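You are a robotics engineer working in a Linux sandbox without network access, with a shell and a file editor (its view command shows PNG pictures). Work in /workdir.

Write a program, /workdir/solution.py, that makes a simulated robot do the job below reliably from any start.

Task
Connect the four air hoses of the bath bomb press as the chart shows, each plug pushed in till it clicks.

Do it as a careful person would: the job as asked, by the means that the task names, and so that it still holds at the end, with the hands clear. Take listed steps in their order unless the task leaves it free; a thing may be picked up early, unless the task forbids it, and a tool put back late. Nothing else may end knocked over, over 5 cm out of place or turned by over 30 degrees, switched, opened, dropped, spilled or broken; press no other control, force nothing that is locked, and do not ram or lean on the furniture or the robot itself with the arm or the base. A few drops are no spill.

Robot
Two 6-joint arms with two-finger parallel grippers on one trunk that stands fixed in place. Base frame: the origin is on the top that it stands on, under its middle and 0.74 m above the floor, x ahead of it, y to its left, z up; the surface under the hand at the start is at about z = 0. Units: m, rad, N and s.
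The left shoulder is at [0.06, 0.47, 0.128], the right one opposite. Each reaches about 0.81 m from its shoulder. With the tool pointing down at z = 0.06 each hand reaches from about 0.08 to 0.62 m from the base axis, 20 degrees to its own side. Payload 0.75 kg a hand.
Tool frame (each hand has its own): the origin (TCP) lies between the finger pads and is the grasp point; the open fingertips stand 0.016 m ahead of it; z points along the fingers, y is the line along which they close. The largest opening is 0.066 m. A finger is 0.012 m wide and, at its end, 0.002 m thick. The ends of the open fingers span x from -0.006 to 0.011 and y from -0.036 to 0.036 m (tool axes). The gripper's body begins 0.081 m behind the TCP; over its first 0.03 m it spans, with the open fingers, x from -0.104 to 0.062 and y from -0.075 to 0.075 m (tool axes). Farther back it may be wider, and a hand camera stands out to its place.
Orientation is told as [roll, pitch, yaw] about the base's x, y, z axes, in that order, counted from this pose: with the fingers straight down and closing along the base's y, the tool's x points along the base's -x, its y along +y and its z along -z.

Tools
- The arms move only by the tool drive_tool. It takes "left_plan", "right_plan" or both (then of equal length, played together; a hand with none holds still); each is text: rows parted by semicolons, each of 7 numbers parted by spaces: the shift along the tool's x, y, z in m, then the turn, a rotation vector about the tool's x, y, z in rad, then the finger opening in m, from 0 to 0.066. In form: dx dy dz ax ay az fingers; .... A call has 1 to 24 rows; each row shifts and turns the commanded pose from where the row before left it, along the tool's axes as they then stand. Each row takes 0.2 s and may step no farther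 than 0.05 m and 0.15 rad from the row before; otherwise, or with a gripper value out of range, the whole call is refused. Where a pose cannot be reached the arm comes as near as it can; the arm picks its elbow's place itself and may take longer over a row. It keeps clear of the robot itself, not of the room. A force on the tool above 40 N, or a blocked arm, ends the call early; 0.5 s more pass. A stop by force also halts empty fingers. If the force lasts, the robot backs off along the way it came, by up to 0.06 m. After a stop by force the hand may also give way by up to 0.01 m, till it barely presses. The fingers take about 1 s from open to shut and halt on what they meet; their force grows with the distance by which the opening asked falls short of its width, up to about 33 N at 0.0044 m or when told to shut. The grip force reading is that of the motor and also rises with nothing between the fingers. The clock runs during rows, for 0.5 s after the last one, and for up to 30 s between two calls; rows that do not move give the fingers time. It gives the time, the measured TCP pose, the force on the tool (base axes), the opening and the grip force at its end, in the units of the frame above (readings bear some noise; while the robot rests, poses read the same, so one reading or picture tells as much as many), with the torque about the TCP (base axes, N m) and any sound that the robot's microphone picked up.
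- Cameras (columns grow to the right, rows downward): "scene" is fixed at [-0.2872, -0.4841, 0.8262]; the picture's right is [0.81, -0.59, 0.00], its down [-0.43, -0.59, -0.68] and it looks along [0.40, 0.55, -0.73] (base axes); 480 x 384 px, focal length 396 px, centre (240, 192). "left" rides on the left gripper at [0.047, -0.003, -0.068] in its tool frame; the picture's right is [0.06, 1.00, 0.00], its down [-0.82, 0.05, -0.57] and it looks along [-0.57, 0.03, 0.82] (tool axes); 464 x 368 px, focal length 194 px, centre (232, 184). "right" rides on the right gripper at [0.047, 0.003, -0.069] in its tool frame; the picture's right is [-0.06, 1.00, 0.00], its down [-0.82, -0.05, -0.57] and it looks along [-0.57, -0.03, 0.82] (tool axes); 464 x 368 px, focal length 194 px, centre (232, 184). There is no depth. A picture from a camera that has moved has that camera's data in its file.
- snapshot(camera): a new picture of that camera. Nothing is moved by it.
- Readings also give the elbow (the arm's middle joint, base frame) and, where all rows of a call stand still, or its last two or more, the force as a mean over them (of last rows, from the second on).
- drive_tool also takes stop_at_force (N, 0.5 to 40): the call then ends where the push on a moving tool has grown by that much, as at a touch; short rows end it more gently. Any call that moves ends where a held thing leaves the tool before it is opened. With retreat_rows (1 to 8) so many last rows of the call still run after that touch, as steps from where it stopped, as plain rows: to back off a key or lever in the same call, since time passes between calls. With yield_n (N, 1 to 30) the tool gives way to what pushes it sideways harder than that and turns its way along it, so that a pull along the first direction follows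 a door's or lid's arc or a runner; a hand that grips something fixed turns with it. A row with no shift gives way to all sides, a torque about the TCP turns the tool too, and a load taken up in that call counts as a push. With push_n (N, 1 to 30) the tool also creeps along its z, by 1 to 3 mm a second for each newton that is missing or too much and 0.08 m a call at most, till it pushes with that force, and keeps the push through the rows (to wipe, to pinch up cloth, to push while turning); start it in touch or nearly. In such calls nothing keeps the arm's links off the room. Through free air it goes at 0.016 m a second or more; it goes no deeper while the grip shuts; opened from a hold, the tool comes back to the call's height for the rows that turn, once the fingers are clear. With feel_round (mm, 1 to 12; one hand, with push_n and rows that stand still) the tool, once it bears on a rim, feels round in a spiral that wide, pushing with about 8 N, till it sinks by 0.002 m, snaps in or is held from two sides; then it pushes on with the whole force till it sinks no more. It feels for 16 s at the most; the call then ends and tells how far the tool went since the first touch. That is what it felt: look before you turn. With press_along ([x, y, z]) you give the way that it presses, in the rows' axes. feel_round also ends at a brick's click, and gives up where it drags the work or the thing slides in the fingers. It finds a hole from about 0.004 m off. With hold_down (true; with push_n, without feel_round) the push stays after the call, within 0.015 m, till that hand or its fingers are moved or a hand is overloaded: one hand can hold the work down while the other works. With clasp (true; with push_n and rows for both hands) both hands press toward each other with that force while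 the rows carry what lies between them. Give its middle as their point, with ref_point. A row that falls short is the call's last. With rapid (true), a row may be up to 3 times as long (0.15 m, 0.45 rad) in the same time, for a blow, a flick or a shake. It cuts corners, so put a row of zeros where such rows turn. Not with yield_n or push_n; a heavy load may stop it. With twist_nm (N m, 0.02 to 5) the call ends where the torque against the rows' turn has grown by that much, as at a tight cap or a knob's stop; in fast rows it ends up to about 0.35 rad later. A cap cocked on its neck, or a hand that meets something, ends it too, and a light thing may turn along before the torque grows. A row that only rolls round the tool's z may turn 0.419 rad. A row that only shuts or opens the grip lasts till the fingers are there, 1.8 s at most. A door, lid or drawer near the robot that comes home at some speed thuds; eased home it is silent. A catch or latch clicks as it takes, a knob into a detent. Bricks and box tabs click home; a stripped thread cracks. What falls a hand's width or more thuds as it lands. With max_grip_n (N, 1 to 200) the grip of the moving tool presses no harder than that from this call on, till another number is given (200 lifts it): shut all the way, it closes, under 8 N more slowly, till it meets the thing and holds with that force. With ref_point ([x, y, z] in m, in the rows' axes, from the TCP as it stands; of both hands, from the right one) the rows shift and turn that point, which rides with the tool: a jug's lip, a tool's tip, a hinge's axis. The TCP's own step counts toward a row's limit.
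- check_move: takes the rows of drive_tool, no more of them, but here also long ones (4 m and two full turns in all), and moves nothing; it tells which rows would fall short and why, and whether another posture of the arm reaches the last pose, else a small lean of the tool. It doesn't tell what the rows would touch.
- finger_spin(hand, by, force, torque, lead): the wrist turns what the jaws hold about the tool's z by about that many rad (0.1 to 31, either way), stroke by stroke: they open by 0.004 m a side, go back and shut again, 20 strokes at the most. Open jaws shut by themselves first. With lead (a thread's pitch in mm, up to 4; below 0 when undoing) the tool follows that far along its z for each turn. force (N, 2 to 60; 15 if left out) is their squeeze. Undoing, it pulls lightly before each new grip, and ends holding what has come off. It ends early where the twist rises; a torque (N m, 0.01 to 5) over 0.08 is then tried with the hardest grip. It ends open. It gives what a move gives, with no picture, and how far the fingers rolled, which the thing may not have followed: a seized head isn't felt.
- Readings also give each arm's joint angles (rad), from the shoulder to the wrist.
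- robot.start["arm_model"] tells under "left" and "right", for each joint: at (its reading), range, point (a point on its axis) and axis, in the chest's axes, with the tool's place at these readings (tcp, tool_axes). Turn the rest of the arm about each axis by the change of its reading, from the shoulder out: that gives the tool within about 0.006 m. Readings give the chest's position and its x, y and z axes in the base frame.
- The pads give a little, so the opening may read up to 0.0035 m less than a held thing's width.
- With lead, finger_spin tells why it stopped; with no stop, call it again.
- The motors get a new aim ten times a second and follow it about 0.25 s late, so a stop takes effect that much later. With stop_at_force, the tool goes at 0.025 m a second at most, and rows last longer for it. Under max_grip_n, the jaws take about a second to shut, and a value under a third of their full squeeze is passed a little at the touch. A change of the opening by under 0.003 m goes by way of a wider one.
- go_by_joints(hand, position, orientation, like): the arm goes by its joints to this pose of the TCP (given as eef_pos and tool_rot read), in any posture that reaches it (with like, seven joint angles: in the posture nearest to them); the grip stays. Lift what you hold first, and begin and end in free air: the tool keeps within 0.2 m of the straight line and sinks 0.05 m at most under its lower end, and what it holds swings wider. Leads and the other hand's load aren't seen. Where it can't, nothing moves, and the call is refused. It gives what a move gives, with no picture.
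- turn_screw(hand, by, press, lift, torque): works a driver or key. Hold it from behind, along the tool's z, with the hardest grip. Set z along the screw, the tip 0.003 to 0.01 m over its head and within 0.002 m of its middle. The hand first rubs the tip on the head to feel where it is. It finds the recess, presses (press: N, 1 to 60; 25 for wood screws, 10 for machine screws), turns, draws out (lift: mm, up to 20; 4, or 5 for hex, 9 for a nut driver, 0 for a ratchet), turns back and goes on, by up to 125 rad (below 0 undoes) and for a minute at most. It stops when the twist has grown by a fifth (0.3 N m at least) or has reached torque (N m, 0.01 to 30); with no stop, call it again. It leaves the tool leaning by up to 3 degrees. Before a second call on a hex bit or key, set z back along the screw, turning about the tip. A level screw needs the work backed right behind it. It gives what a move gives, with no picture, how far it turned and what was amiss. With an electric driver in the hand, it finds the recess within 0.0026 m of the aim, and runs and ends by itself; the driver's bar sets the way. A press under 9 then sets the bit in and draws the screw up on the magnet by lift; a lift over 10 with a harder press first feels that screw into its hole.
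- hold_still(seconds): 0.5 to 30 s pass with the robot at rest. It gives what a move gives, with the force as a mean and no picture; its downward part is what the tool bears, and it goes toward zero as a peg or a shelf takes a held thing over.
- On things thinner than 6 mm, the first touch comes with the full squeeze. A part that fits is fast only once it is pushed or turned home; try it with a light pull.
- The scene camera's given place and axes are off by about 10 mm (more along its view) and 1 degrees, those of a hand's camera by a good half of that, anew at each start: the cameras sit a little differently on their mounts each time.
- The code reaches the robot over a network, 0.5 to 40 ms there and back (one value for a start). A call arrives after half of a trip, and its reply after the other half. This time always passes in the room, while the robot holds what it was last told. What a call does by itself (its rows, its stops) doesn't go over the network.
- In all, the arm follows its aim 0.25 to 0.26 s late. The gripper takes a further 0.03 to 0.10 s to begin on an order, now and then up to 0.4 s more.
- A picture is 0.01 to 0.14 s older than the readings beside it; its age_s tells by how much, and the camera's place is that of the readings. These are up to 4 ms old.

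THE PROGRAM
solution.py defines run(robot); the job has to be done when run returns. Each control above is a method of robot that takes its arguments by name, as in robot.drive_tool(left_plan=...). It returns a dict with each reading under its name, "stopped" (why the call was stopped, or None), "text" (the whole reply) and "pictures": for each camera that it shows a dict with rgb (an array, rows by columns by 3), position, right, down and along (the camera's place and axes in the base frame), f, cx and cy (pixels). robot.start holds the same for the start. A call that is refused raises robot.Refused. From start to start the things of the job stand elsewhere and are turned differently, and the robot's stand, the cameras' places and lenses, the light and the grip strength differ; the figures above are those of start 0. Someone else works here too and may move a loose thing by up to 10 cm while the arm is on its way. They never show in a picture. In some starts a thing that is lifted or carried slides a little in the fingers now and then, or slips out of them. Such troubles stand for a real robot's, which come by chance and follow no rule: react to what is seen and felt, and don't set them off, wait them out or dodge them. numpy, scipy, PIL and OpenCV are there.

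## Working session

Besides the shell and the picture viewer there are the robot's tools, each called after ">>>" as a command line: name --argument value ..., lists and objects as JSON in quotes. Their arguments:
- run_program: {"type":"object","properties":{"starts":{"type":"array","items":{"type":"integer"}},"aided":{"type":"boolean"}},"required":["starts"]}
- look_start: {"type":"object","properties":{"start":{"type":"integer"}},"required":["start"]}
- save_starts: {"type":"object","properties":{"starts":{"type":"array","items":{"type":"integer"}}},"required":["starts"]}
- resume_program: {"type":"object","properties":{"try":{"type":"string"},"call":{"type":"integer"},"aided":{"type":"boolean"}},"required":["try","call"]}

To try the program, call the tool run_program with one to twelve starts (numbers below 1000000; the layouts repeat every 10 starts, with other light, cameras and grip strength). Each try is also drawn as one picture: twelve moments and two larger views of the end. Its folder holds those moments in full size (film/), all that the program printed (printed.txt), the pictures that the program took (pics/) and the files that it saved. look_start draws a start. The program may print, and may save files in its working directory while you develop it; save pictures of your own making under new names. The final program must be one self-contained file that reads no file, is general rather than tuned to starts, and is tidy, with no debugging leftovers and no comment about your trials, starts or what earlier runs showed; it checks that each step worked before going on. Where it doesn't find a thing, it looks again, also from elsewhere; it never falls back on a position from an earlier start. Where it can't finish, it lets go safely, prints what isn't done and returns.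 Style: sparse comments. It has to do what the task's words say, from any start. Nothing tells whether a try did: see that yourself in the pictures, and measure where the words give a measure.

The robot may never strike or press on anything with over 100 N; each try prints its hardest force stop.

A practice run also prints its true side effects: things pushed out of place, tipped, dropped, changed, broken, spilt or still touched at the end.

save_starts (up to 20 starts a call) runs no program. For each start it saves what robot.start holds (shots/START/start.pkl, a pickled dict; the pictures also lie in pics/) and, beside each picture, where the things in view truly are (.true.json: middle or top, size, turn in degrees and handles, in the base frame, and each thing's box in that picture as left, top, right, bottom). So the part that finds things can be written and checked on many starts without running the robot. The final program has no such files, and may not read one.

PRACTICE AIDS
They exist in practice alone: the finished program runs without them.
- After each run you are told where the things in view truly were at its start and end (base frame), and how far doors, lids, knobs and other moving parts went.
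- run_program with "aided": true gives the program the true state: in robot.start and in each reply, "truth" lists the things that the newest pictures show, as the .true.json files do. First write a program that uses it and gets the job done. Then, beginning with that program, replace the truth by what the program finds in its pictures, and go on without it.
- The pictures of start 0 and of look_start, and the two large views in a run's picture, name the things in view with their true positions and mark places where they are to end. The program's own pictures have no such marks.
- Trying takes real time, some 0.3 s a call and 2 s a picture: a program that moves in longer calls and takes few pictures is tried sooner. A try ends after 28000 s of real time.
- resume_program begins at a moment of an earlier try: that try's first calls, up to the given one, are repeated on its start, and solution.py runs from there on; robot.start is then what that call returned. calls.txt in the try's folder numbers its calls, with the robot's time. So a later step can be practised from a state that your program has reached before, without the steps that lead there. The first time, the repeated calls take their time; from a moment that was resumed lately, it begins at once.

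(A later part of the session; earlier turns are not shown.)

View /workdir/dev/a.png

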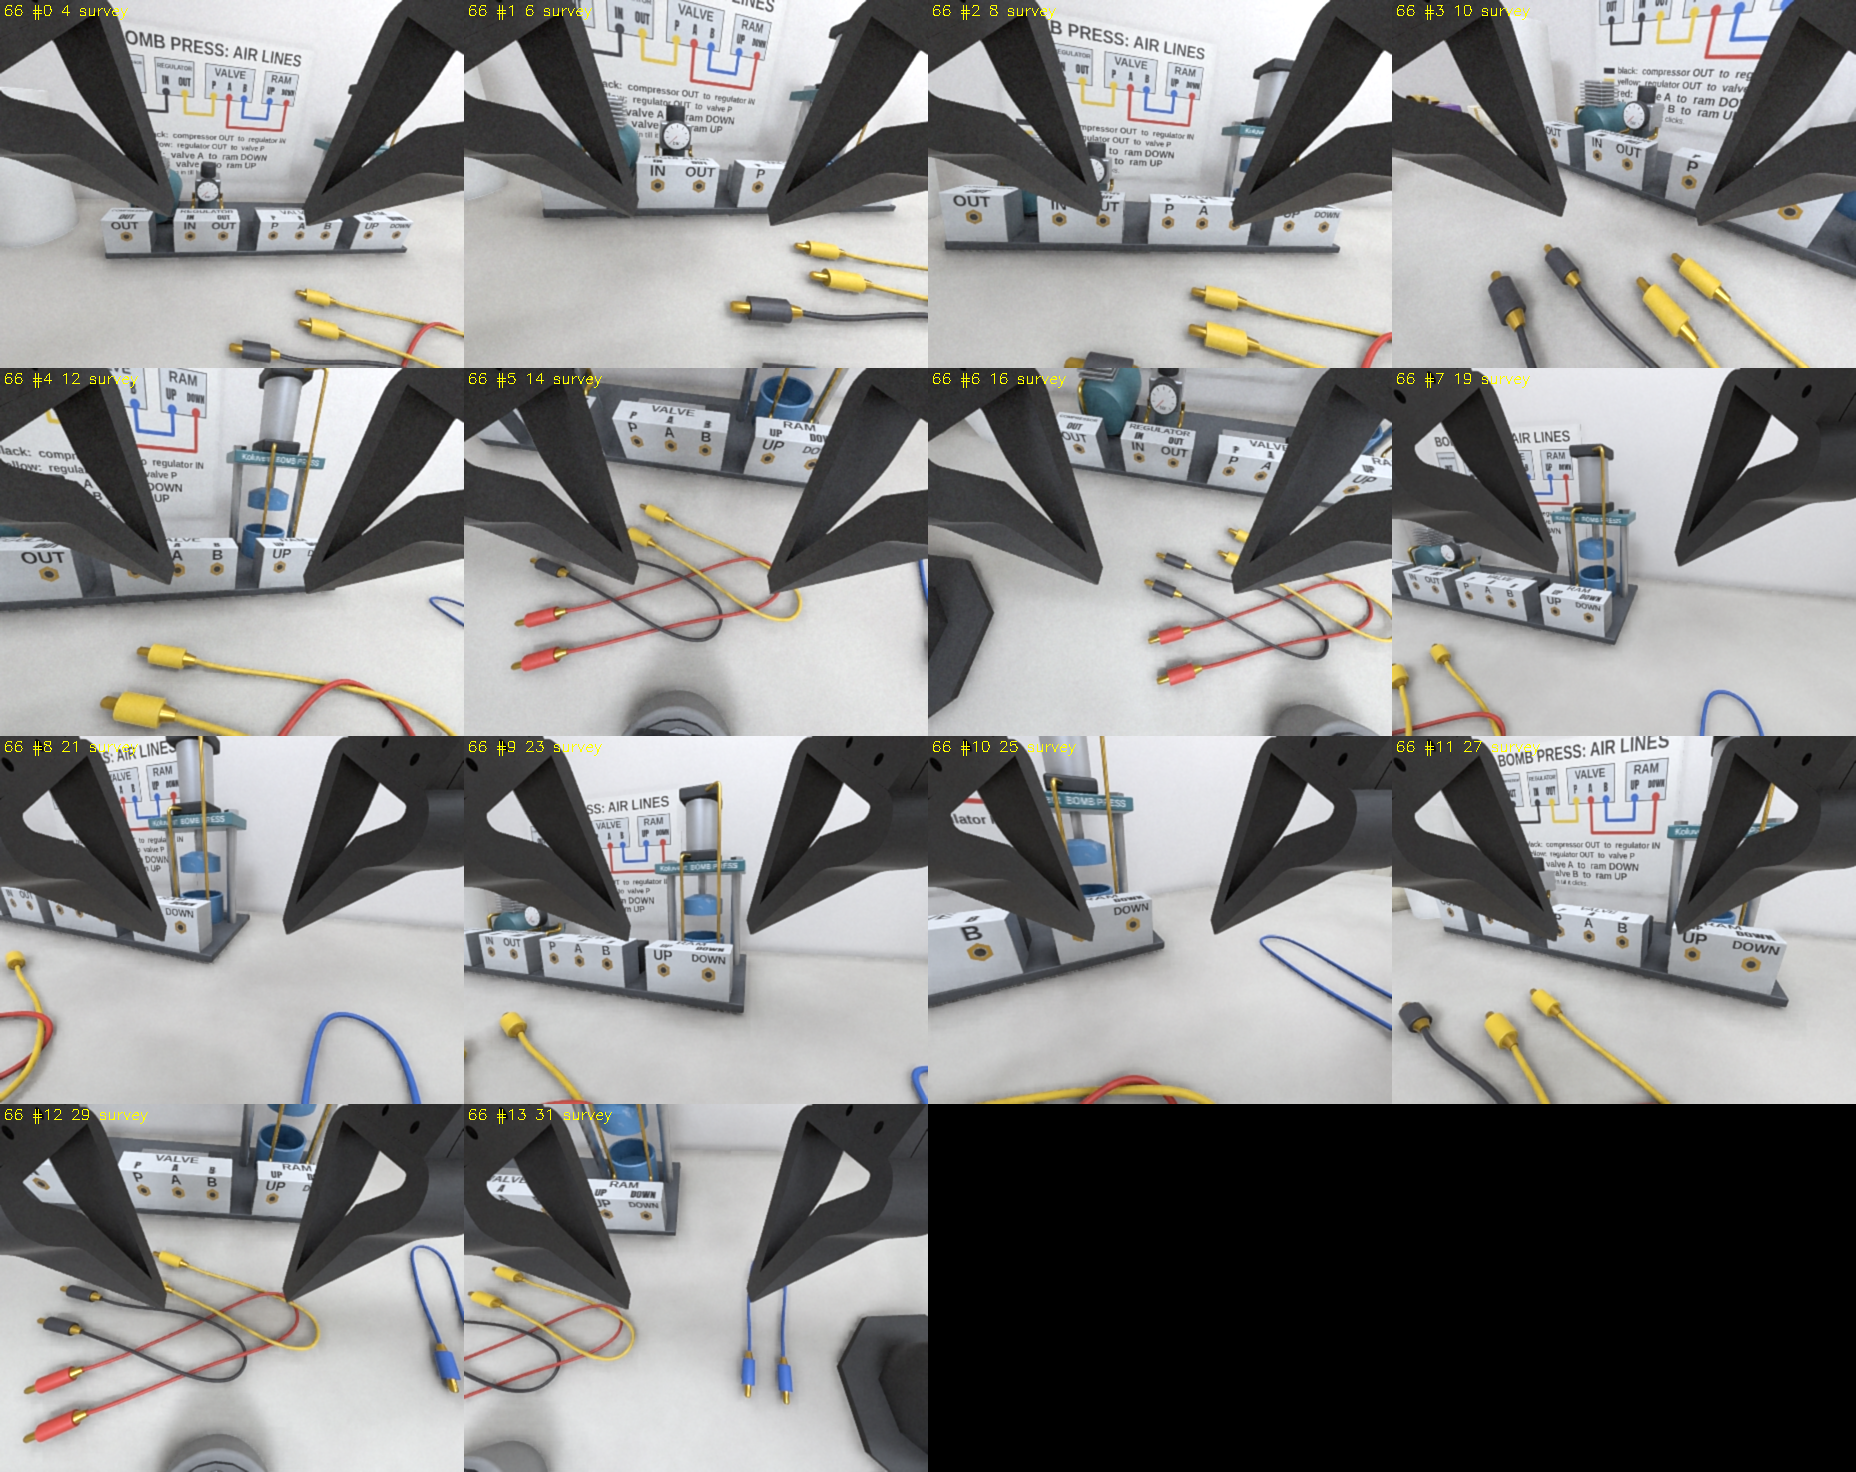

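```bash
cd /workdir; ls; wc -l src/*.py dev/hooks.py; cat src/a_base.py src/b_see.py
```

```text
dev
pics
runs
shots
solution.py
src
src_v1
src_v2
src_v3
src_v4
start0
  169 src/a_base.py
  240 src/b_see.py
  217 src/c_plug.py
  167 src/d_arm.py
  632 src/e_job.py
   75 dev/hooks.py
 1500 total
"""Connects the four air hoses of the bath bomb press, guided by the hand cameras."""
import itertools
from collections import namedtuple
from contextlib import suppress
from functools import cached_property

import cv2
import numpy as np
from scipy.ndimage import map_coordinates
from scipy.spatial.transform import Rotation

DEG = np.pi / 180
HANDS = ("left", "right")

# Press frame: origin on the table under the port faces, x into the faces, y to the left.
PORT_NAMES = ("compressor OUT", "regulator IN", "regulator OUT", "valve P", "valve A", "valve B",
              "ram UP", "ram DOWN")
PORTS = np.array([[0, y, 0.0455] for y in (0.225, 0.135, 0.085, 0.005, -0.040, -0.085, -0.165, -0.220)])
BLOCKS = ((0.256, 0.194), (0.159, 0.061), (0.029, -0.109), (-0.141, -0.244))
BLOCK_FOOT, BLOCK_TOP = 0.0155, 0.072
HOLE_R, NUT_R = 0.0038, 0.0080
CHART = {"black": (0, 1), "yellow": (2, 3), "red": (4, 7), "blue": (5, 6)}
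HOSE_LENGTH = {"black": 0.36, "yellow": 0.36, "red": 0.5, "blue": 0.36}

# Plug frame: origin in the middle of the barrel, x toward the tip.
BARREL_R, BARREL_END = 0.0074, 0.014
NIPPLE_R, TIP = 0.0035, 0.026
CONE_R, TAIL_R, TAIL = 0.0049, 0.0028, -0.024
HOSE_R, HOME_DEPTH = 0.003, TIP - BARREL_END
PLUG_TOP = np.array([[x, y * (abs(x) < 0.012), 0.005 if abs(x) < 0.012 else 0.001]
                     for x in np.arange(-0.03, 0.024, 0.0025) for y in (-0.0035, 0, 0.0035)])
HOSE_TOP = np.linspace([-0.005, 0, 0], [0.005, 0, 0], 6)

# Outline of a shut finger as its hand's camera sees it, in the tool frame.
FINGER = np.array([[0.0161, 0.0177, -0.020], [0.0092, 0.0002, 0.0165],
                   [-0.0008, -0.0001, 0.0158], [-0.0176, 0.0046, -0.030]])
OPEN = 0.066

Sighting = namedtuple("Sighting", "score pose shot")


def unit(v):
    v = np.asarray(v, float)
    return v / np.maximum(np.linalg.norm(v, axis=-1, keepdims=True), 1e-12)


def turn(vector):
    return cv2.Rodrigues(np.asarray(vector, float))[0]


def turn_vector(rot):
    return Rotation.from_matrix(rot).as_rotvec()


def frame(rot=None, at=(0, 0, 0)):
    m = np.eye(4)
    if rot is not None:
        m[:3, :3] = rot
    m[:3, 3] = at
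    return m


def nudge(six):
    return frame(turn(six[3:]), six[:3])


def inverse(m):
    return frame(m[:3, :3].T, -m[:3, :3].T @ m[:3, 3])


def place(m, points):
    return np.asarray(points, float) @ m[:3, :3].T + m[:3, 3]


def shifted(m, by):
    return frame(m[:3, :3], m[:3, 3] + by)


def swung(m, degrees):
    return m @ frame(turn([0, 0, degrees * DEG]))


def distance(a, b):
    return np.linalg.norm(a[:3, 3] - b[:3, 3])


def difference(a, b):
    return np.r_[a[:3, 3] - b[:3, 3], turn_vector(a[:3, :3] @ b[:3, :3].T)]


def squared_up(rot):
    u, _, v = np.linalg.svd(rot)
    return u @ v


def tool_rot(roll, pitch, yaw):
    return Rotation.from_euler("xyz", [roll, pitch, yaw]).as_matrix() * [-1, 1, -1]


def tool_pose(at, yaw, tilt):
    """Fingers down, then raised by tilt toward the heading yaw (degrees)."""
    return frame(tool_rot(0, -tilt * DEG, yaw * DEG), at)


def heading(pose):
    return np.arctan2(-pose[0, 1], pose[1, 1])


def wrapped(angle):
    return (angle + np.pi) % (2 * np.pi) - np.pi


def axis_frame(at, axis):
    x = unit(axis)
    y = unit(np.cross([1e-6, 0, 1], x))
    return frame(np.c_[x, y, np.cross(x, y)], at)


def robust_fit(residuals, x, spread, mean=0.0, steps=4, scale=1.0):
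    """Gauss-Newton with Cauchy weights and a Gaussian prior on x."""
    x, spread = np.array(x, float), np.asarray(spread, float)
    for _ in range(steps):
        r = residuals(x)
        jac = np.array([residuals(x + d) - r for d in np.eye(len(x)) * 1e-6]).T / 1e-6
        w = 1 / (1 + (r / scale) ** 2)
        x -= np.linalg.solve(jac.T @ (jac * w[:, None]) + np.diag(spread ** -2),
                             jac.T @ (w * r) + (x - mean) / spread ** 2)
    return x


class Chain:
    """Kinematics of one arm."""
    JOINTS = [0, 1, 3, 4, 5, 6]

    def __init__(self, start, hand):
        model, chest = start["arm_model"][hand], np.array(start["chest position"])
        self.at = np.array(model["at"])[self.JOINTS]
        self.points = np.array(model["point"])[self.JOINTS] + chest
        self.axes = unit(np.array(model["axis"])[self.JOINTS])
        self.limits = np.array(model["range"])[self.JOINTS]
        self.tool = frame(squared_up(np.array(model["tool_axes"]).T), model["tcp"] + chest)

    def links(self, q):
        rot, at, axes, points = np.eye(3), np.zeros(3), [], []
        for axis, point, angle in zip(self.axes, self.points, q - self.at):
            axes.append(rot @ axis)
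            points.append(rot @ point + at)
            rot = rot @ turn(axis * angle)
            at = points[-1] - rot @ point
        return frame(rot, at) @ self.tool, np.array(axes), np.array(points)

    def pose(self, q):
        return self.links(q)[0]

    def jacobian(self, q):
        pose, axes, points = self.links(q)
        return pose, np.vstack([np.cross(axes, pose[:3, 3] - points).T, axes.T])

    def solve(self, goal, q):
        """Joint angles near q that reach the goal, or None."""
        q = np.array(q, float)
        for _ in range(40):
            pose, jac = self.jacobian(q)
            miss = difference(goal, pose)
            if np.abs(miss).max() < 1e-5:
                return q
            step = np.linalg.solve(jac.T @ jac + 1e-5 * np.eye(6), jac.T @ miss)
            q += step * min(1, 0.4 / np.abs(step).max())
        return None


def sample(image, pixels):
    return map_coordinates(image, [pixels[..., 1], pixels[..., 0]], order=1, mode="nearest")


class Shot:
    """A hand camera's picture, white-balanced, with the arm's state."""

    def __init__(self, arm, picture, q, gap):
        self.arm, self.q, self.gap = arm, q, gap
        self.focal = picture["f"]
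        self.centre = np.array([picture["cx"], picture["cy"]]) - 0.5
        rgb = picture["rgb"].astype(np.float32)
        flat = cv2.GaussianBlur(rgb, (0, 0), 2)[::4, ::4].reshape(-1, 3)
        bright = flat[flat.sum(1) > 0.6 * np.percentile(flat.sum(1), 95)]
        self.rgb = cv2.GaussianBlur(rgb / np.median(bright, axis=0), (0, 0), 0.7)
        self.grey = self.rgb.mean(2)
        self.size = np.array(self.grey.shape[::-1])
        self.clutter = clutter(self)
        self.hide_fingers()

    @cached_property
    def hoses(self):
        return {colour: hose_mask(self, colour) for colour in CHART}

    def tool(self):
        return self.arm.true_pose(self.q)

    def camera(self):
        return self.tool() @ self.arm.mount

    def project(self, camera, points):
        p = (points - camera[:3, 3]) @ camera[:3, :3]
        return np.where(p[..., 2:] > 0.005, p[..., :2] / np.maximum(p[..., 2:], 0.005), 50) * self.focal + self.centre

    def rays(self, camera, pixels):
        flat = (np.asarray(pixels, float) - self.centre) / self.focal
        return unit(np.concatenate([flat, np.ones_like(flat[..., :1])], -1) @ camera[:3, :3].T)

    def hide_fingers(self):
        self.hidden = np.zeros(self.grey.shape, np.uint8)
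        bulge = [[0.032, 0.060, -0.035], [0.020, 0.028, -0.022]]
        for side in (1, -1):
            outline = (np.vstack([bulge, FINGER]) + [0, self.gap / 2, 0]) * [1, side, 1]
            px = self.project(self.arm.mount, outline)
            top = px[-1] + 9 * (px[-1] - px[-2])
            edge = self.centre[0] + side * 2000
            polygon = np.vstack([[edge, px[0, 1]], px, top, [edge, top[1]]])
            cv2.fillPoly(self.hidden, [polygon.round().astype(np.int32)], 1)
        self.hidden = cv2.dilate(self.hidden, np.ones((3, 3), np.uint8))

    def shows(self, pixels, despite_fingers=False):
        inside = ((pixels > 1) & (pixels < self.size - 2)).all(-1)
        at = np.clip(pixels.round().astype(int), 0, self.size - 1)
        return inside & (despite_fingers | (self.hidden[at[..., 1], at[..., 0]] == 0))

    def values(self, image, points, unseen):
        px = self.project(self.camera(), points)
        return np.where(self.shows(px), sample(image, px), unseen)

    def normals(self, camera, points, along, outward):
        px = self.project(camera, points)
        tangent = unit(self.project(camera, points + 1e-4 * along) - px)
        normal = tangent[:, ::-1] * [1, -1]
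        side = ((self.project(camera, points + 1e-4 * outward) - px) * normal).sum(1)
        return px, normal * np.where(side < 0, -1, 1)[:, None]

    def find_edges(self, image, pixels, normals, reach, least, despite_fingers=False):
        """Steepest rise of the image along each normal: whether there is one, and where."""
        steps = np.arange(-reach - 1, reach + 1.01, 0.25)
        line = pixels[:, None] + normals[:, None] * steps[:, None]
        profile = sample(image, line)
        rise = profile[:, 8:] - profile[:, :-8]
        shown = self.shows(line, despite_fingers)
        rise = np.where(shown[:, 8:] & shown[:, :-8], rise, -9)
        best = (rise * (1 - 0.3 * (steps[4:-4] / reach) ** 2)).argmax(1)
        rows, near = np.arange(len(pixels)), np.clip(best[:, None] + np.arange(-3, 4), 0, rise.shape[1] - 1)
        peak, around = rise[rows, best], rise[rows[:, None], near]
        weight = np.maximum(around - 0.8 * peak[:, None], 0) + 1e-9
        offset = (weight * steps[near + 4]).sum(1) / weight.sum(1)
        found = (peak > least) & (around.min(1) > -9) & (np.abs(offset) < reach - 0.3)
        return found, pixels + normals * offset[:, None]


def finger_samples(gap):
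    points, along, outward = [], [], []
    for side, (k, count) in itertools.product((1, -1), enumerate((14, 5, 14))):
        a, b = (FINGER[k:k + 2] + [0, gap / 2, 0]) * [1, side, 1]
        for t in np.linspace(0.12, 0.88, count):
            points.append(a + t * (b - a))
            along.append(b - a)
            outward.append([1, 0, 0] if k == 0 else [0, -side, 0])
    return np.array(points), np.array(along), np.array(outward, float)


def fit_mount(shots, told):
    """The camera's true place on its hand, from the outline of the fingers; None if not seen."""
    shot = shots[0]
    grey = np.mean([np.minimum(s.grey, 0.8) for s in shots], axis=0)
    soft = cv2.GaussianBlur(grey, (0, 0), 1.5)
    points, along, outward = finger_samples(shot.gap)
    normals = shot.normals(told, points, along, outward)[1]
    side = np.arange(-0.014, 0.0141, 0.001)
    grid = np.array(list(itertools.product(side, side, np.arange(-0.018, 0.0181, 0.002))))
    px = shot.project(np.eye(4), place(inverse(told), points)[None] - grid[:, None])
    score = (sample(soft, px + 3 * normals) - sample(soft, px - 3 * normals)).mean(1)
    x = np.r_[grid[score.argmax()], 0, 0, 0]
    for reach in (5, 3, 2):
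        px, normals = shot.normals(told @ nudge(x), points, along, outward)
        found, seen = shot.find_edges(grey, px, normals, reach, 0.08, True)
        x = robust_fit(lambda v: ((shot.project(told @ nudge(v), points) - seen) * normals).sum(1)[found] / 0.4,
                       x, [0.005] * 3 + [0.007] * 3, scale=reach)
    return told @ nudge(x) if found.mean() > 0.6 else None


def press_samples():
    """Points on the press's edges, with the edge's way, its bright side and its port (or -1)."""
    rows = []
    for left, right in BLOCKS:
        for y in np.arange(right + 0.005, left - 0.004, 0.006):
            rows.append([0, y, BLOCK_FOOT, 0, 1, 0, 0, 0, 1, -1])
        for (y, side), z in itertools.product(((left, -1), (right, 1)), np.arange(0.021, 0.063, 0.008)):
            if abs(y) < 0.24:
                rows.append([0, y, z, 0, 0, 1, 0, side, 0, -1])
    for k, port in enumerate(PORTS):
        for angle in np.arange(6) * 60 * DEG:
            out, along = np.array([[0, np.cos(angle), np.sin(angle)], [0, -np.sin(angle), np.cos(angle)]])
            for slide in (-0.002, 0.002):
                rows.append([*(port + NUT_R * out + slide * along), *along, *out, k])
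    rows = np.array(rows)
    return rows[:, :3], rows[:, 3:6], rows[:, 6:9], rows[:, 9].astype(int)


EDGES, EDGE_WAY, EDGE_BRIGHT, EDGE_PORT = press_samples()


def press_edges(shot, camera, reach):
    """Finds the press's edges near where a camera at this place in the press frame expects them."""
    px, normals = shot.normals(camera, EDGES, EDGE_WAY, EDGE_BRIGHT)
    view = camera[:3, 3] - EDGES
    facing = (unit(view)[:, 0] < -0.4) & (np.linalg.norm(view, axis=1) < 0.36) & shot.shows(px)
    found, seen = shot.find_edges(shot.rgb[..., 2], px, normals, reach, 0.07)
    inner = shot.rgb[..., 0] - shot.rgb[..., 2]
    found &= facing & ((EDGE_PORT < 0) | (sample(inner, seen - 1.2 * normals) > 0.07))
    return np.flatnonzero(found), seen[found], normals[found], facing


def edge_misses(shot, camera, edges):
    index, seen, normals, _ = edges
    return ((shot.project(camera, EDGES[index]) - seen) * normals).sum(1)


def find_nuts(shot):
    """Pixels of the ports' brass nuts: small brass blobs, darker in the middle, on a bright ground."""
    red, green, blue = shot.rgb.transpose(2, 0, 1)
    brass = ((red - blue) / (3 * shot.grey + 0.2) > 0.075) & (green > 0.55 * red) & (shot.hidden == 0)
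    nuts = []
    for outline in cv2.findContours(brass.astype(np.uint8), cv2.RETR_EXTERNAL, cv2.CHAIN_APPROX_NONE)[0]:
        m = cv2.moments(outline)
        if m["m00"] < 20 or m["m00"] < 0.85 * cv2.contourArea(cv2.convexHull(outline)):
            continue
        middle = np.array([m["m10"], m["m01"]]) / m["m00"]
        spokes = outline[:, 0] - middle
        ring = sample(red, middle + 0.7 * spokes)
        if sample(red, middle[None])[0] < 0.8 * np.percentile(ring, 25) and \
                np.median(sample(blue, middle + 1.4 * spokes)) > 0.35:
            nuts.append(middle)
    return np.array(nuts).reshape(-1, 2)


def press_frame(x, y, yaw):
    return frame(turn([0, 0, yaw]), [x, y, 0])


def match_nuts(shot):
    """Tells which port each nut is: (port numbers, pixels, press x, y and yaw), or None."""
    nuts, camera = find_nuts(shot), shot.camera()
    rays = shot.rays(camera, nuts)
    nuts, rays = nuts[rays[:, 2] < -0.1], rays[rays[:, 2] < -0.1]
    spots = (camera[:3, 3] + rays * (PORTS[0, 2] - camera[2, 3]) / rays[:, 2:])[:, :2]
    spread = np.r_[0.1, 0.2, 0.2, [0.006] * 3, [0.05] * 3]
    tried, results = set(), []
    for (a, b), (i, j) in itertools.product(itertools.permutations(range(len(nuts)), 2),
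                                            itertools.combinations(range(len(PORTS)), 2)):
        way = (spots[a] - spots[b]) / (PORTS[i, 1] - PORTS[j, 1])
        if not 0.65 < np.linalg.norm(way) < 1.5 or unit(way)[1] < 0.6:
            continue
        gaps = np.linalg.norm(spots[a] + np.outer(PORTS[:, 1] - PORTS[i, 1], way) - spots[:, None], axis=2)
        pairs = tuple((n, gaps[n].argmin()) for n in range(len(nuts)) if gaps[n].min() < 0.016)
        if len({p for _, p in pairs}) < max(3, len(pairs)) or pairs in tried:
            continue
        tried.add(pairs)
        seen, ports = nuts[[n for n, _ in pairs]], [p for _, p in pairs]
        guess = np.r_[spots[a] - PORTS[i, 1] * unit(way), np.arctan2(-way[0], way[1]), np.zeros(6)]

        def local(v):
            return inverse(press_frame(*v[:3])) @ camera @ nudge(v[3:])

        def misses(v):
            return (shot.project(local(v), PORTS[ports]) - seen).ravel() / 0.6

        x = robust_fit(misses, guess, spread, np.r_[guess[:2], np.zeros(7)], steps=6, scale=30)
        cost = (misses(x) ** 2).sum() + ((x / spread)[2:] ** 2).sum()
        edges = press_edges(shot, local(x), 5)
        support = (EDGE_PORT[edges[0]] < 0).sum() / max((edges[3] & (EDGE_PORT < 0)).sum(), 1)
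        results.append((12 * len(ports) - cost + 20 * support, ports, seen, x[:3]))
    results.sort(key=lambda r: -r[0])
    rivals = [r for r in results[1:] if np.linalg.norm(r[3][:2] - results[0][3][:2]) > 0.03]
    if not results or results[0][0] < 30 or (rivals and rivals[0][0] > results[0][0] - 8):
        return None
    return results[0][1:]


def calibrate(arms, shots, matches, press):
    """Fits the joints' zero errors and the press's place to the pictures; gives the press's frame."""
    each = np.r_[np.array([1.2, 0.7, 0.7, 3, 2, 4]) * DEG, [0.0007] * 3, [0.005] * 3]
    spread = np.r_[np.tile(each, len(arms)), 0.1, 0.1, 0.2]
    x = np.r_[np.concatenate([a.offsets for a in arms]), press[:2, 3], np.arctan2(press[1, 0], press[0, 0])]
    mean = np.r_[np.zeros(len(x) - 3), x[-3:]]

    def cameras(v):
        for k, arm in enumerate(arms):
            arm.offsets = v[12 * k:12 * k + 12].copy()
        back = inverse(press_frame(*v[-3:]))
        return [back @ s.camera() for s in shots]

    def nut_misses(v):
        return np.concatenate([(s.project(c, PORTS[m[0]]) - m[1]).ravel()
                               for s, c, m in zip(shots, cameras(v), matches) if m]) / 0.7

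    if any(matches):
        x = robust_fit(nut_misses, x, spread, mean, scale=50)
        x = robust_fit(nut_misses, x, spread, mean, scale=3)
    for reach in (5, 3, 2):
        edges = [press_edges(s, c, reach) for s, c in zip(shots, cameras(x))]
        x = robust_fit(lambda v: np.concatenate([edge_misses(*view) for view in zip(shots, cameras(v), edges)]),
                       x, spread, mean, steps=3, scale=reach / 3)
    cameras(x)
    return press_frame(*x[-3:])
```

```bash
cd /workdir; cat src/c_plug.py src/d_arm.py
```

```text
def plug_radius(x):
    nose = np.sqrt(np.maximum(NIPPLE_R ** 2 - np.maximum(x - TIP + NIPPLE_R, 0) ** 2, 0))
    cone = np.interp(x, [TAIL, -BARREL_END], [TAIL_R, CONE_R], left=0)
    return np.where(x > BARREL_END, nose, np.where(x < -BARREL_END, cone, BARREL_R))


def plug_outline(eye):
    """The plug's outline from an eye in its frame: points, ways, outsides, brass, barrel behind."""
    rows, axis = [], np.array([1.0, 0, 0])
    bearing, away = np.arctan2(eye[2], eye[1]), np.hypot(eye[1], eye[2])

    def spoke(angle):
        return np.array([0, np.cos(bearing + angle), np.sin(bearing + angle)])

    for x0, x1, r0, r1, count, brass in ((-0.012, 0.012, BARREL_R, BARREL_R, 9, 0),
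                                         (0.016, TIP - NIPPLE_R, NIPPLE_R, NIPPLE_R, 4, 1),
                                         (TAIL, -BARREL_END, TAIL_R, CONE_R, 5, 1)):
        slope = (r1 - r0) / (x1 - x0)
        angle = np.arccos(np.clip((r0 + slope * (eye[0] - x0)) / away, -1, 1))
        for side, x in itertools.product((1, -1), np.linspace(x0 + 0.001, x1 - 0.001, count)):
            out = spoke(side * angle)
            rows.append([*(x * axis + (r0 + slope * (x - x0)) * out), *(axis + slope * out), *out, brass])
    for end, angle in itertools.product((1, -1), np.arange(-75, 76, 12.5) * DEG):
        angle += np.pi * (end * eye[0] > BARREL_END)
        rows.append([*(end * BARREL_END * axis + BARREL_R * spoke(angle)), *spoke(angle + np.pi / 2),
                     *(end * axis + spoke(angle)), 0])
    ball = (TIP - NIPPLE_R) * axis
    ahead = unit(np.cross(eye - ball, spoke(np.pi / 2)))
    for angle in np.arange(-60, 61, 20) * DEG:
        out = np.cos(angle) * ahead + np.sin(angle) * spoke(np.pi / 2)
        rows.append([*(ball + NIPPLE_R * out), *np.cross(out, unit(eye - ball)), *out, 1])
    rows = np.array(rows)
    points, along, outward, brass = rows[:, :3], rows[:, 3:6], rows[:, 6:9], rows[:, 9] > 0
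    sight = unit(eye - points)
    normal = unit(np.cross(sight, along))
    normal *= np.sign((normal * outward).sum(1))[:, None]
    reach = np.arange(-0.04, 0.04, 0.0005)

    def meets(aside):
        ray = (points + aside * normal)[:, None] + sight[:, None] * reach[:, None]
        return np.hypot(ray[..., 1], ray[..., 2]) < plug_radius(ray[..., 0])

    outer, inner = meets(0.0007), meets(-0.0007)
    covered = np.where(brass, (outer | inner)[:, reach > 0.005].any(1), outer.any(1))
    keep = ~covered & ~(brass & outer[:, reach >= 0].any(1))
    return points[keep], along[keep], normal[keep], brass[keep], outer.any(1)[keep]


def paint_strength(shot, colour):
    """An image that is high on this colour and rises linearly across its edges."""
    red, green, blue = shot.rgb.transpose(2, 0, 1)
    return {"red": red - green, "blue": blue - red, "yellow": green - blue, "brass": green - blue,
            "black": 0.7 * (1 - shot.rgb.max(2))}[colour]


def paint_share(shot, colour):
    """For each pixel, from 0 to 1, how much it looks like this colour."""
    red, green, blue = shot.rgb.transpose(2, 0, 1)
    top = shot.rgb.max(2)

    def above(value, low, high):
        return np.clip((value - low) / (high - low), 0, 1)

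    if colour == "black":
        return above(-top, -0.72, -0.5) * above(-(top - shot.rgb.min(2)) / (top + 0.1), -0.4, -0.25)
    strength = {"red": red - 1.15 * green, "blue": blue - np.maximum(red, 0.9 * green)}.get(colour, green - blue)
    return above(strength / (top + 0.1), 0.1, 0.28)


def clutter(shot):
    """For each pixel, from 0 to 1, how much it looks like a hose or a plug rather than bare table."""
    dark = np.clip((0.6 - shot.rgb.max(2)) / 0.12, 0, 1)
    return np.max([dark] + [paint_share(shot, colour) for colour in ("red", "blue", "yellow")], axis=0)


def plug_likeness(shot, colour, middles, axes, shares):
    """How well plugs with these middles and axes match the picture, about 1 at best."""
    camera = shot.camera()
    sight = unit(camera[:3, 3] - middles)
    across = unit(np.cross(axes, sight))
    lean = (axes * sight).sum(1)
    stretch = np.minimum(BARREL_R * np.abs(lean) / np.sqrt(1.01 - lean ** 2), 0.0095)
    paint, brass = shares

    def look(image, spots, unseen):
        spots = np.array(spots)
        along = spots[:, 0] + stretch[:, None] * spots[:, 2] * (spots[:, 0] * lean[:, None] < 0)
        px = shot.project(camera, middles[:, None] + along[..., None] * axes[:, None] + spots[:, 1:2] * across[:, None])
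        return np.where(shot.shows(px), sample(image, px), unseen)

    barrel = look(paint, [(x, y, 0) for x in (-0.0095, -0.004, 0.004, 0.0095) for y in (-0.005, 0, 0.005)], 0.3).mean(1)
    beside = look(paint, [(x, y, 0) for y in (-0.0105, 0.0105) for x in (-0.01, 0, 0.01)], 0.5).reshape(-1, 2, 3).mean(2)
    shoulders = look(paint, [(x, y, np.sign(x) * 0.6) for x in (-0.0185, 0.018) for y in (-0.0068, 0.0068)], 0.5).mean(1)
    nipple = look(brass, [(0.0175, 0, 0.8), (0.0215, 0, 0.3)], 0.2).mean(1)
    cone = look(brass, [(-0.017, 0, -0.7), (-0.0205, 0, -0.3)], 0.2).mean(1)
    hose = look(paint, [(x, y, 0) for x in (-0.03, -0.034, -0.038) for y in (-0.002, 0, 0.002)], 0.5)
    beyond = look(paint, [(x, y, 0) for x in (0.032, 0.036, 0.04) for y in (-0.002, 0, 0.002)], 0.3)
    lead = hose.reshape(-1, 3, 3).max(2).mean(1) - beyond.reshape(-1, 3, 3).max(2).mean(1)
    return barrel * (0.55 + 0.2 * lead + 0.25 * np.minimum(nipple, cone) - 0.35 * beside.min(1)
                     - 0.1 * beside.max(1) - 0.25 * shoulders + 0.2 * (nipple + cone - 2))


def spot_plugs(shot, colour, where, height=BARREL_R, pitches=(0,)):
    """Plugs of a colour in one picture whose middles pass the test where(): (score, pose), best first."""
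    shares = paint_share(shot, colour), paint_share(shot, "brass")
    camera = shot.camera()
    rows, columns = np.nonzero((shares[0] > 0.5) & (shot.hidden == 0))
    rays = shot.rays(camera, np.c_[columns, rows])
    rays = rays[rays[:, 2] < -0.2]
    middles = camera[:3, 3] + rays * (height - camera[2, 3]) / rays[:, 2:]
    middles = np.unique(np.round(middles[:, :2] / 0.0015), axis=0) * 0.0015
    middles = np.c_[middles, np.full(len(middles), height)]
    middles = middles[where(middles) & (np.linalg.norm(middles - camera[:3, 3], axis=1) < 0.4)]
    ring = np.array([[np.cos(a), np.sin(a), 0] for a in np.arange(8) * np.pi / 4])
    solid = sample(shares[0], shot.project(camera, middles[:, None] + 0.0045 * ring)).mean(1) > 0.8
    near_brass = sample(shares[1], shot.project(camera, middles[:, None] + 0.02 * unit(
        np.vstack([ring + k * np.roll(ring, 1, axis=0) for k in (0, 0.35, 1, 2.9)])))).max(1, initial=0) > 0.4
    middles = middles[solid & near_brass]
    axes = np.array([[np.cos(a) * np.cos(p * DEG), np.sin(a) * np.cos(p * DEG), np.sin(p * DEG)]
                     for a in np.arange(0, 360, 7.5) * DEG for p in pitches])
    if not len(middles):
        return []
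    scores = np.array([plug_likeness(shot, colour, middles, np.tile(a, (len(middles), 1)), shares) for a in axes])
    found = []
    while scores.max() > 0.4:
        a, m = np.unravel_index(scores.argmax(), scores.shape)
        found.append((scores[a, m], axis_frame(middles[m], axes[a])))
        local = place(inverse(found[-1][1]), middles)
        scores[:, (np.abs(local[:, 0]) < 0.026) & (np.abs(local[:, 1]) < 0.012)] = 0
    return found


def fit_plug(views, colour, guess, spread, reaches=(5, 3, 2), start=None, in_hand=False):
    """Fits a plug's outline in views of (shot, camera); gives its pose and the share of the outline seen."""
    def posed(v):
        return guess @ nudge(np.r_[v[:3], 0, v[3:]])

    x = np.zeros(5)
    if start is not None:
        local = inverse(guess) @ start
        x = np.r_[local[:3, 3], -np.arcsin(local[2, 0]), np.arctan2(local[1, 0], local[0, 0])]
    images = [(-paint_strength(s, colour), -paint_strength(s, "brass")) for s, _ in views]
    for reach in reaches:
        data, expected = [], 0
        for (shot, camera), pair in zip(views, images):
            local = inverse(posed(x)) @ camera
            points, along, outward, brass, backed = plug_outline(local[:3, 3])
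            px, normals = shot.normals(local, points, along, outward)
            for image, part in zip(pair, (~brass, brass & ~(backed & (colour == "yellow")))):
                free = in_hand and (colour != "black" or image is pair[1])
                found, seen = shot.find_edges(image, px[part], normals[part], reach, 0.06, free)
                data.append((shot, camera, points[part][found], seen[found], normals[part][found]))
                expected += shot.shows(px[part] + 2 * normals[part], free).sum()

        def misses(v):
            back = inverse(posed(v))
            return np.concatenate([((s.project(back @ c, p) - u) * n).sum(1) for s, c, p, u, n in data]) / 0.7

        x = robust_fit(misses, x, spread, steps=3, scale=reach / 2)
    return posed(x), (np.abs(misses(x)) < 1.5).sum() / max(expected, 25)


def settle_on_hose(shot, paint, guess, aside):
    """The piece of lying hose that is at most this far beside the guess."""
    line = np.array(list(itertools.product(np.linspace(-0.012, 0.012, 9), (-0.0015, 0, 0.0015), [0])))
    moves = np.array(list(itertools.product(np.arange(-aside, aside + 1e-6, 0.00075), np.arange(-20, 21, 4))))
    pieces = [swung(guess @ frame(at=[0, y, 0]), angle) for y, angle in moves]
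    scores = shot.values(paint, np.array([place(piece, line) for piece in pieces]), 0.3).mean(1)
    best = (scores - 0.05 * ((moves / [aside, 20]) ** 2).sum(1)).argmax()
    return Sighting(scores[best], pieces[best], shot)


def trace_hose(shots, colour, plug):
    """Sightings of the hose behind a lying plug, a centimetre apart, each facing the plug."""
    paints, pieces, lost = [paint_share(shot, colour) for shot in shots], [], 0
    piece = axis_frame([*place(plug, [TAIL, 0, 0])[:2], HOSE_R], plug[:3, 0] * [1, 1, 0])
    while len(pieces) < 23 and lost < 3:
        seen = max((settle_on_hose(shot, paint, piece @ frame(at=[-0.01, 0, 0]), 0.003)
                    for shot, paint in zip(shots, paints)), key=lambda sighting: sighting.score)
        piece, lost = seen.pose, 0 if seen.score > 0.5 else lost + 1
        pieces.append(seen)
    return pieces[:len(pieces) - lost]


def hose_mask(shot, colour):
    """An image that is 1 on long things of this colour."""
    paint = (paint_share(shot, colour) > 0.6) & (shot.clutter > 0.6) & (shot.hidden == 0)
    _, labels, stats, _ = cv2.connectedComponentsWithStats(paint.astype(np.uint8))
    return (paint & (stats[:, 2:4].max(1) > 60)[labels]).astype(np.float32)


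def lain_on(shot, item, top, colours):
    """Whether a hose of one of these colours hides some of these points on the top of a lying thing."""
    return any(shot.values(shot.hoses[colour], place(item, top), 0).max() > 0.7 for colour in colours)


def finger_room(shot, item, radius, skew):
    """Where fingers turned by skew can come down round a lying thing: (cost, middle in its frame, opening)."""
    least = (radius + 0.007 * abs(np.sin(skew * DEG))) / abs(np.cos(skew * DEG))
    out = np.arange(0.002, 0.0096, 0.0005)
    strip = np.array([[[x, least + y, 0] for x in np.linspace(-0.006, 0.006, 7)] for y in out])
    eye = place(inverse(item), shot.camera()[:3, 3])
    own = (radius + 1.6 * np.linalg.norm(eye) / shot.focal) * np.hypot(*eye[1:]) / eye[2]
    choices = []
    for slide in (0, -0.003, 0.003, -0.006):
        jaws, sides = swung(frame(at=[slide, 0, 0]), skew), []
        for side in (1, -1):
            spots = place(jaws, strip * [1, side, 1])
            met = (shot.values(shot.clutter, place(item, spots), 0.15) * (np.abs(spots[..., 1]) > own)).mean(1)
            sides.append(min((met[out < margin + 0.0026].max() + risk, least + margin)
                             for margin, risk in ((0.007, 0), (0.0045, 0.06), (0.002, 0.2))))
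        (cost_left, left), (cost_right, right) = sides
        choices.append((cost_left ** 2 + cost_right ** 2 + 15 * abs(slide),
                        jaws @ frame(at=[0, (left - right) / 2, 0]), left + right))
    return min(choices, key=lambda choice: choice[0])


class Stuck(Exception):
    """A move could not be planned or did not get through."""


class Caught(Stuck):
    """A move met more force than a free hose gives."""


class Arm:
    """One arm: its calibration, and moves that allow for its soft, sticking joints."""
    STICTION = np.array([0.0058, 0.0095, 0.0085, 0.0035, 0.003, 0.005])
    STIFFNESS = np.array([72.0, 140, 180, 65, 60, 30])

    def __init__(self, robot, hand):
        self.robot, self.hand, self.side = robot, hand, 1 if hand == "left" else -1
        self.chain = Chain(robot.start, hand)
        self.offsets = np.zeros(12)
        self.clicks = 0
        self.read(robot.start)
        picture = robot.start["pictures"].get(hand) or robot.snapshot(camera=hand)["pictures"][hand]
        axes = squared_up(np.c_[picture["right"], picture["down"], picture["along"]])
        self.mount = inverse(self.chain.pose(self.q)) @ frame(axes, picture["position"])
        self.aim, self.way, self.opening = self.q, np.zeros(6), min(self.gap, OPEN)

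    def read(self, reply):
        told = frame(tool_rot(*reply[self.hand + "_tool_rot"]), reply[self.hand + "_eef_pos"])
        rough = np.array(reply[self.hand + "_joint angles"])[Chain.JOINTS]
        fine = self.chain.solve(told, rough)
        self.q = fine if fine is not None and np.abs(fine - rough).max() < 0.05 else rough
        self.gap = reply[self.hand + "_finger_gap"]
        self.force = np.array(reply[self.hand + "_contact_force"])
        self.listen(reply)

    def listen(self, reply):
        self.clicks += any(word in str(reply.get("heard")) for word in ("snap", "click"))

    def true_pose(self, q):
        return self.chain.pose(q + self.offsets[:6]) @ nudge(self.offsets[6:])

    def tool(self):
        return self.true_pose(self.q)

    def joints_for(self, pose, near):
        q = self.chain.solve(pose @ inverse(nudge(self.offsets[6:])), near + self.offsets[:6])
        return None if q is None else q - self.offsets[:6]

    def within_limits(self, q, margin):
        return q is not None and ((q > self.chain.limits[:, 0] + margin) & (q < self.chain.limits[:, 1] - margin)).all()

    def posture(self, pose):
        """Joint angles of the elbow-up posture at this pose, whatever their limits, or None."""
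        out = pose[:3, 3] - 0.2 * pose[:3, 2] - self.chain.points[0]
        swing = np.arctan2(-self.side * out[1], out[0])
        q = self.joints_for(pose, np.array([swing, 0.2, 1.6, 0, 1.4, swing + self.side * heading(pose)]))
        return None if q is None or q[4] < 0.2 else np.r_[q[:5], wrapped(q[5])]

    def look(self):
        reply = self.robot.snapshot(camera=self.hand)
        self.listen(reply)
        return Shot(self, reply["pictures"][self.hand], self.q, self.gap)

    def rows(self, aims):
        poses = [self.chain.pose(q) for q in [self.aim, *aims]]
        steps = [inverse(a) @ b for a, b in zip(poses, poses[1:])]
        return {self.hand + "_plan": "; ".join(
            " ".join(f"{v:.6f}" for v in (*s[:3, 3], *turn_vector(s[:3, :3]), self.opening)) for s in steps)}

    def send(self, aims, **guard):
        """Plays rows through these joint angles, and one at rest."""
        rows, last = [], self.aim
        for q in aims:
            move = difference(self.chain.pose(q), self.chain.pose(last))
            count = int(max(np.linalg.norm(move[:3]) / 0.044, np.linalg.norm(move[3:]) / 0.135)) + 1
            rows += [last + (q - last) * (k + 1) / count for k in range(count)]
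            last = q
        rows.append(last)
        for first in range(0, len(rows), 24):
            try:
                reply = self.robot.drive_tool(**self.rows(rows[first:first + 24]), **guard)
            except self.robot.Refused as refusal:
                raise Stuck(str(refusal)) from None
            self.read(reply)
            self.aim = rows[first:first + 24][-1]
            if reply["stopped"]:
                self.aim = self.q
                raise (Stuck if "left the tool" in reply["stopped"] else Caught)(reply["stopped"])

    def route(self, poses, roughly=False):
        """Joint angles along straight lines through the poses; None if they leave the arm's reach."""
        q, path, start = self.q, [], self.tool()
        for pose in poses:
            end = self.posture(pose)
            if end is None:
                return None
            spin = self.side * (end[5] - q[5] - end[0] + q[0])
            spin += wrapped(heading(pose) - heading(start) - spin)
            lean = turn_vector(turn([0, 0, -spin]) @ pose[:3, :3] @ start[:3, :3].T)
            move = pose[:3, 3] - start[:3, 3]
            count = int(max(np.linalg.norm(move) / 0.03, np.hypot(spin, np.linalg.norm(lean)) / 0.12)) + 1
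            for share in np.arange(1, count + 1) / count:
                rot = turn([0, 0, spin * share]) @ turn(lean * share) @ start[:3, :3]
                q = self.joints_for(frame(rot, start[:3, 3] + move * share), q)
                if roughly and q is not None:
                    q = np.clip(q, *(self.chain.limits + [0.03, -0.03]).T)
                if not self.within_limits(q, 0.02):
                    return None
                path.append(q)
            start = pose
        return path

    def clears_itself(self, path):
        some = [path[k] for k in np.unique(np.linspace(0, len(path) - 1, 24).round().astype(int))]
        try:
            return not self.robot.check_move(**self.rows(some)).get(self.hand + " hand would fall short")
        except self.robot.Refused:
            return False

    def friction(self, q):
        """The most that the joints' friction adds to the force reading in this posture."""
        return np.linalg.norm(np.abs(np.linalg.pinv(self.chain.jacobian(q)[1].T)[:3]) @ (self.STICTION * self.STIFFNESS))

    def follow(self, path):
        """Goes along a path; with something in the fingers slowly, and stopping if it catches."""
        before, limit = self.q, np.clip(2 * max(map(self.friction, [self.q, *path])) - 8, 18, 40)
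        self.send(path, **({"stop_at_force": float(limit)} if self.opening == 0 else {}))
        late = path[-1] - (path[-3] if len(path) > 2 else before)
        self.take_stock(np.where(np.abs(late) > 0.012, np.sign(late), 0))
        if np.linalg.norm(difference(self.tool(), self.true_pose(path[-1])) * [1, 1, 1, 0.2, 0.2, 0.2]) > 0.028:
            raise Stuck("the arm fell short")

    def take_stock(self, moved):
        """Corrects the record of the command: a joint that has moved trails it by its stiction."""
        lag = np.clip(self.aim - self.q, -2 * self.STICTION, 2 * self.STICTION)
        self.aim = self.q + np.where(moved, (lag + moved * self.STICTION) / 2, lag)
        self.way = np.where(moved, moved, self.way)

    def creep(self, pose, tries=1, within=0.0007):
        """Short, exact steps, each joint aimed beyond its goal by as much as it sticks; True once there."""
        for _ in range(tries):
            goal, before = self.joints_for(pose, self.q), self.q
            if not self.within_limits(goal, 0):
                raise Stuck("out of reach")
            way = np.sign(goal - before)
            lead = way * self.STICTION * np.where(way == self.way, 1, 0.75)
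            aim = goal + lead
            aim = np.where(way * (aim - self.aim) > 0, aim, self.aim + goal - before)
            aim = np.where(np.abs(goal - before) > 0.001, aim, self.aim)
            self.send([(self.aim + aim) / 2, aim, aim])
            self.take_stock(np.where(np.abs(self.q - before) > 0.003, np.sign(self.q - before), 0))
            if distance(self.tool(), pose) < within:
                return True
        return False

    def bear(self, move, force):
        """Shifts the command by a small move, and by the give of the joints under more force."""
        jac = self.chain.jacobian(self.q + self.offsets[:6])[1]
        self.send([self.aim + np.linalg.solve(jac, move) + jac[:3].T @ force / self.STIFFNESS])

    def touch_down(self, pose):
        self.creep(pose, 2, 0.002)
        self.bear(np.zeros(6), np.array([0, 0, -4.0]))

    def grip(self, opening):
        self.opening = opening
        self.send([self.aim] * 2)
```

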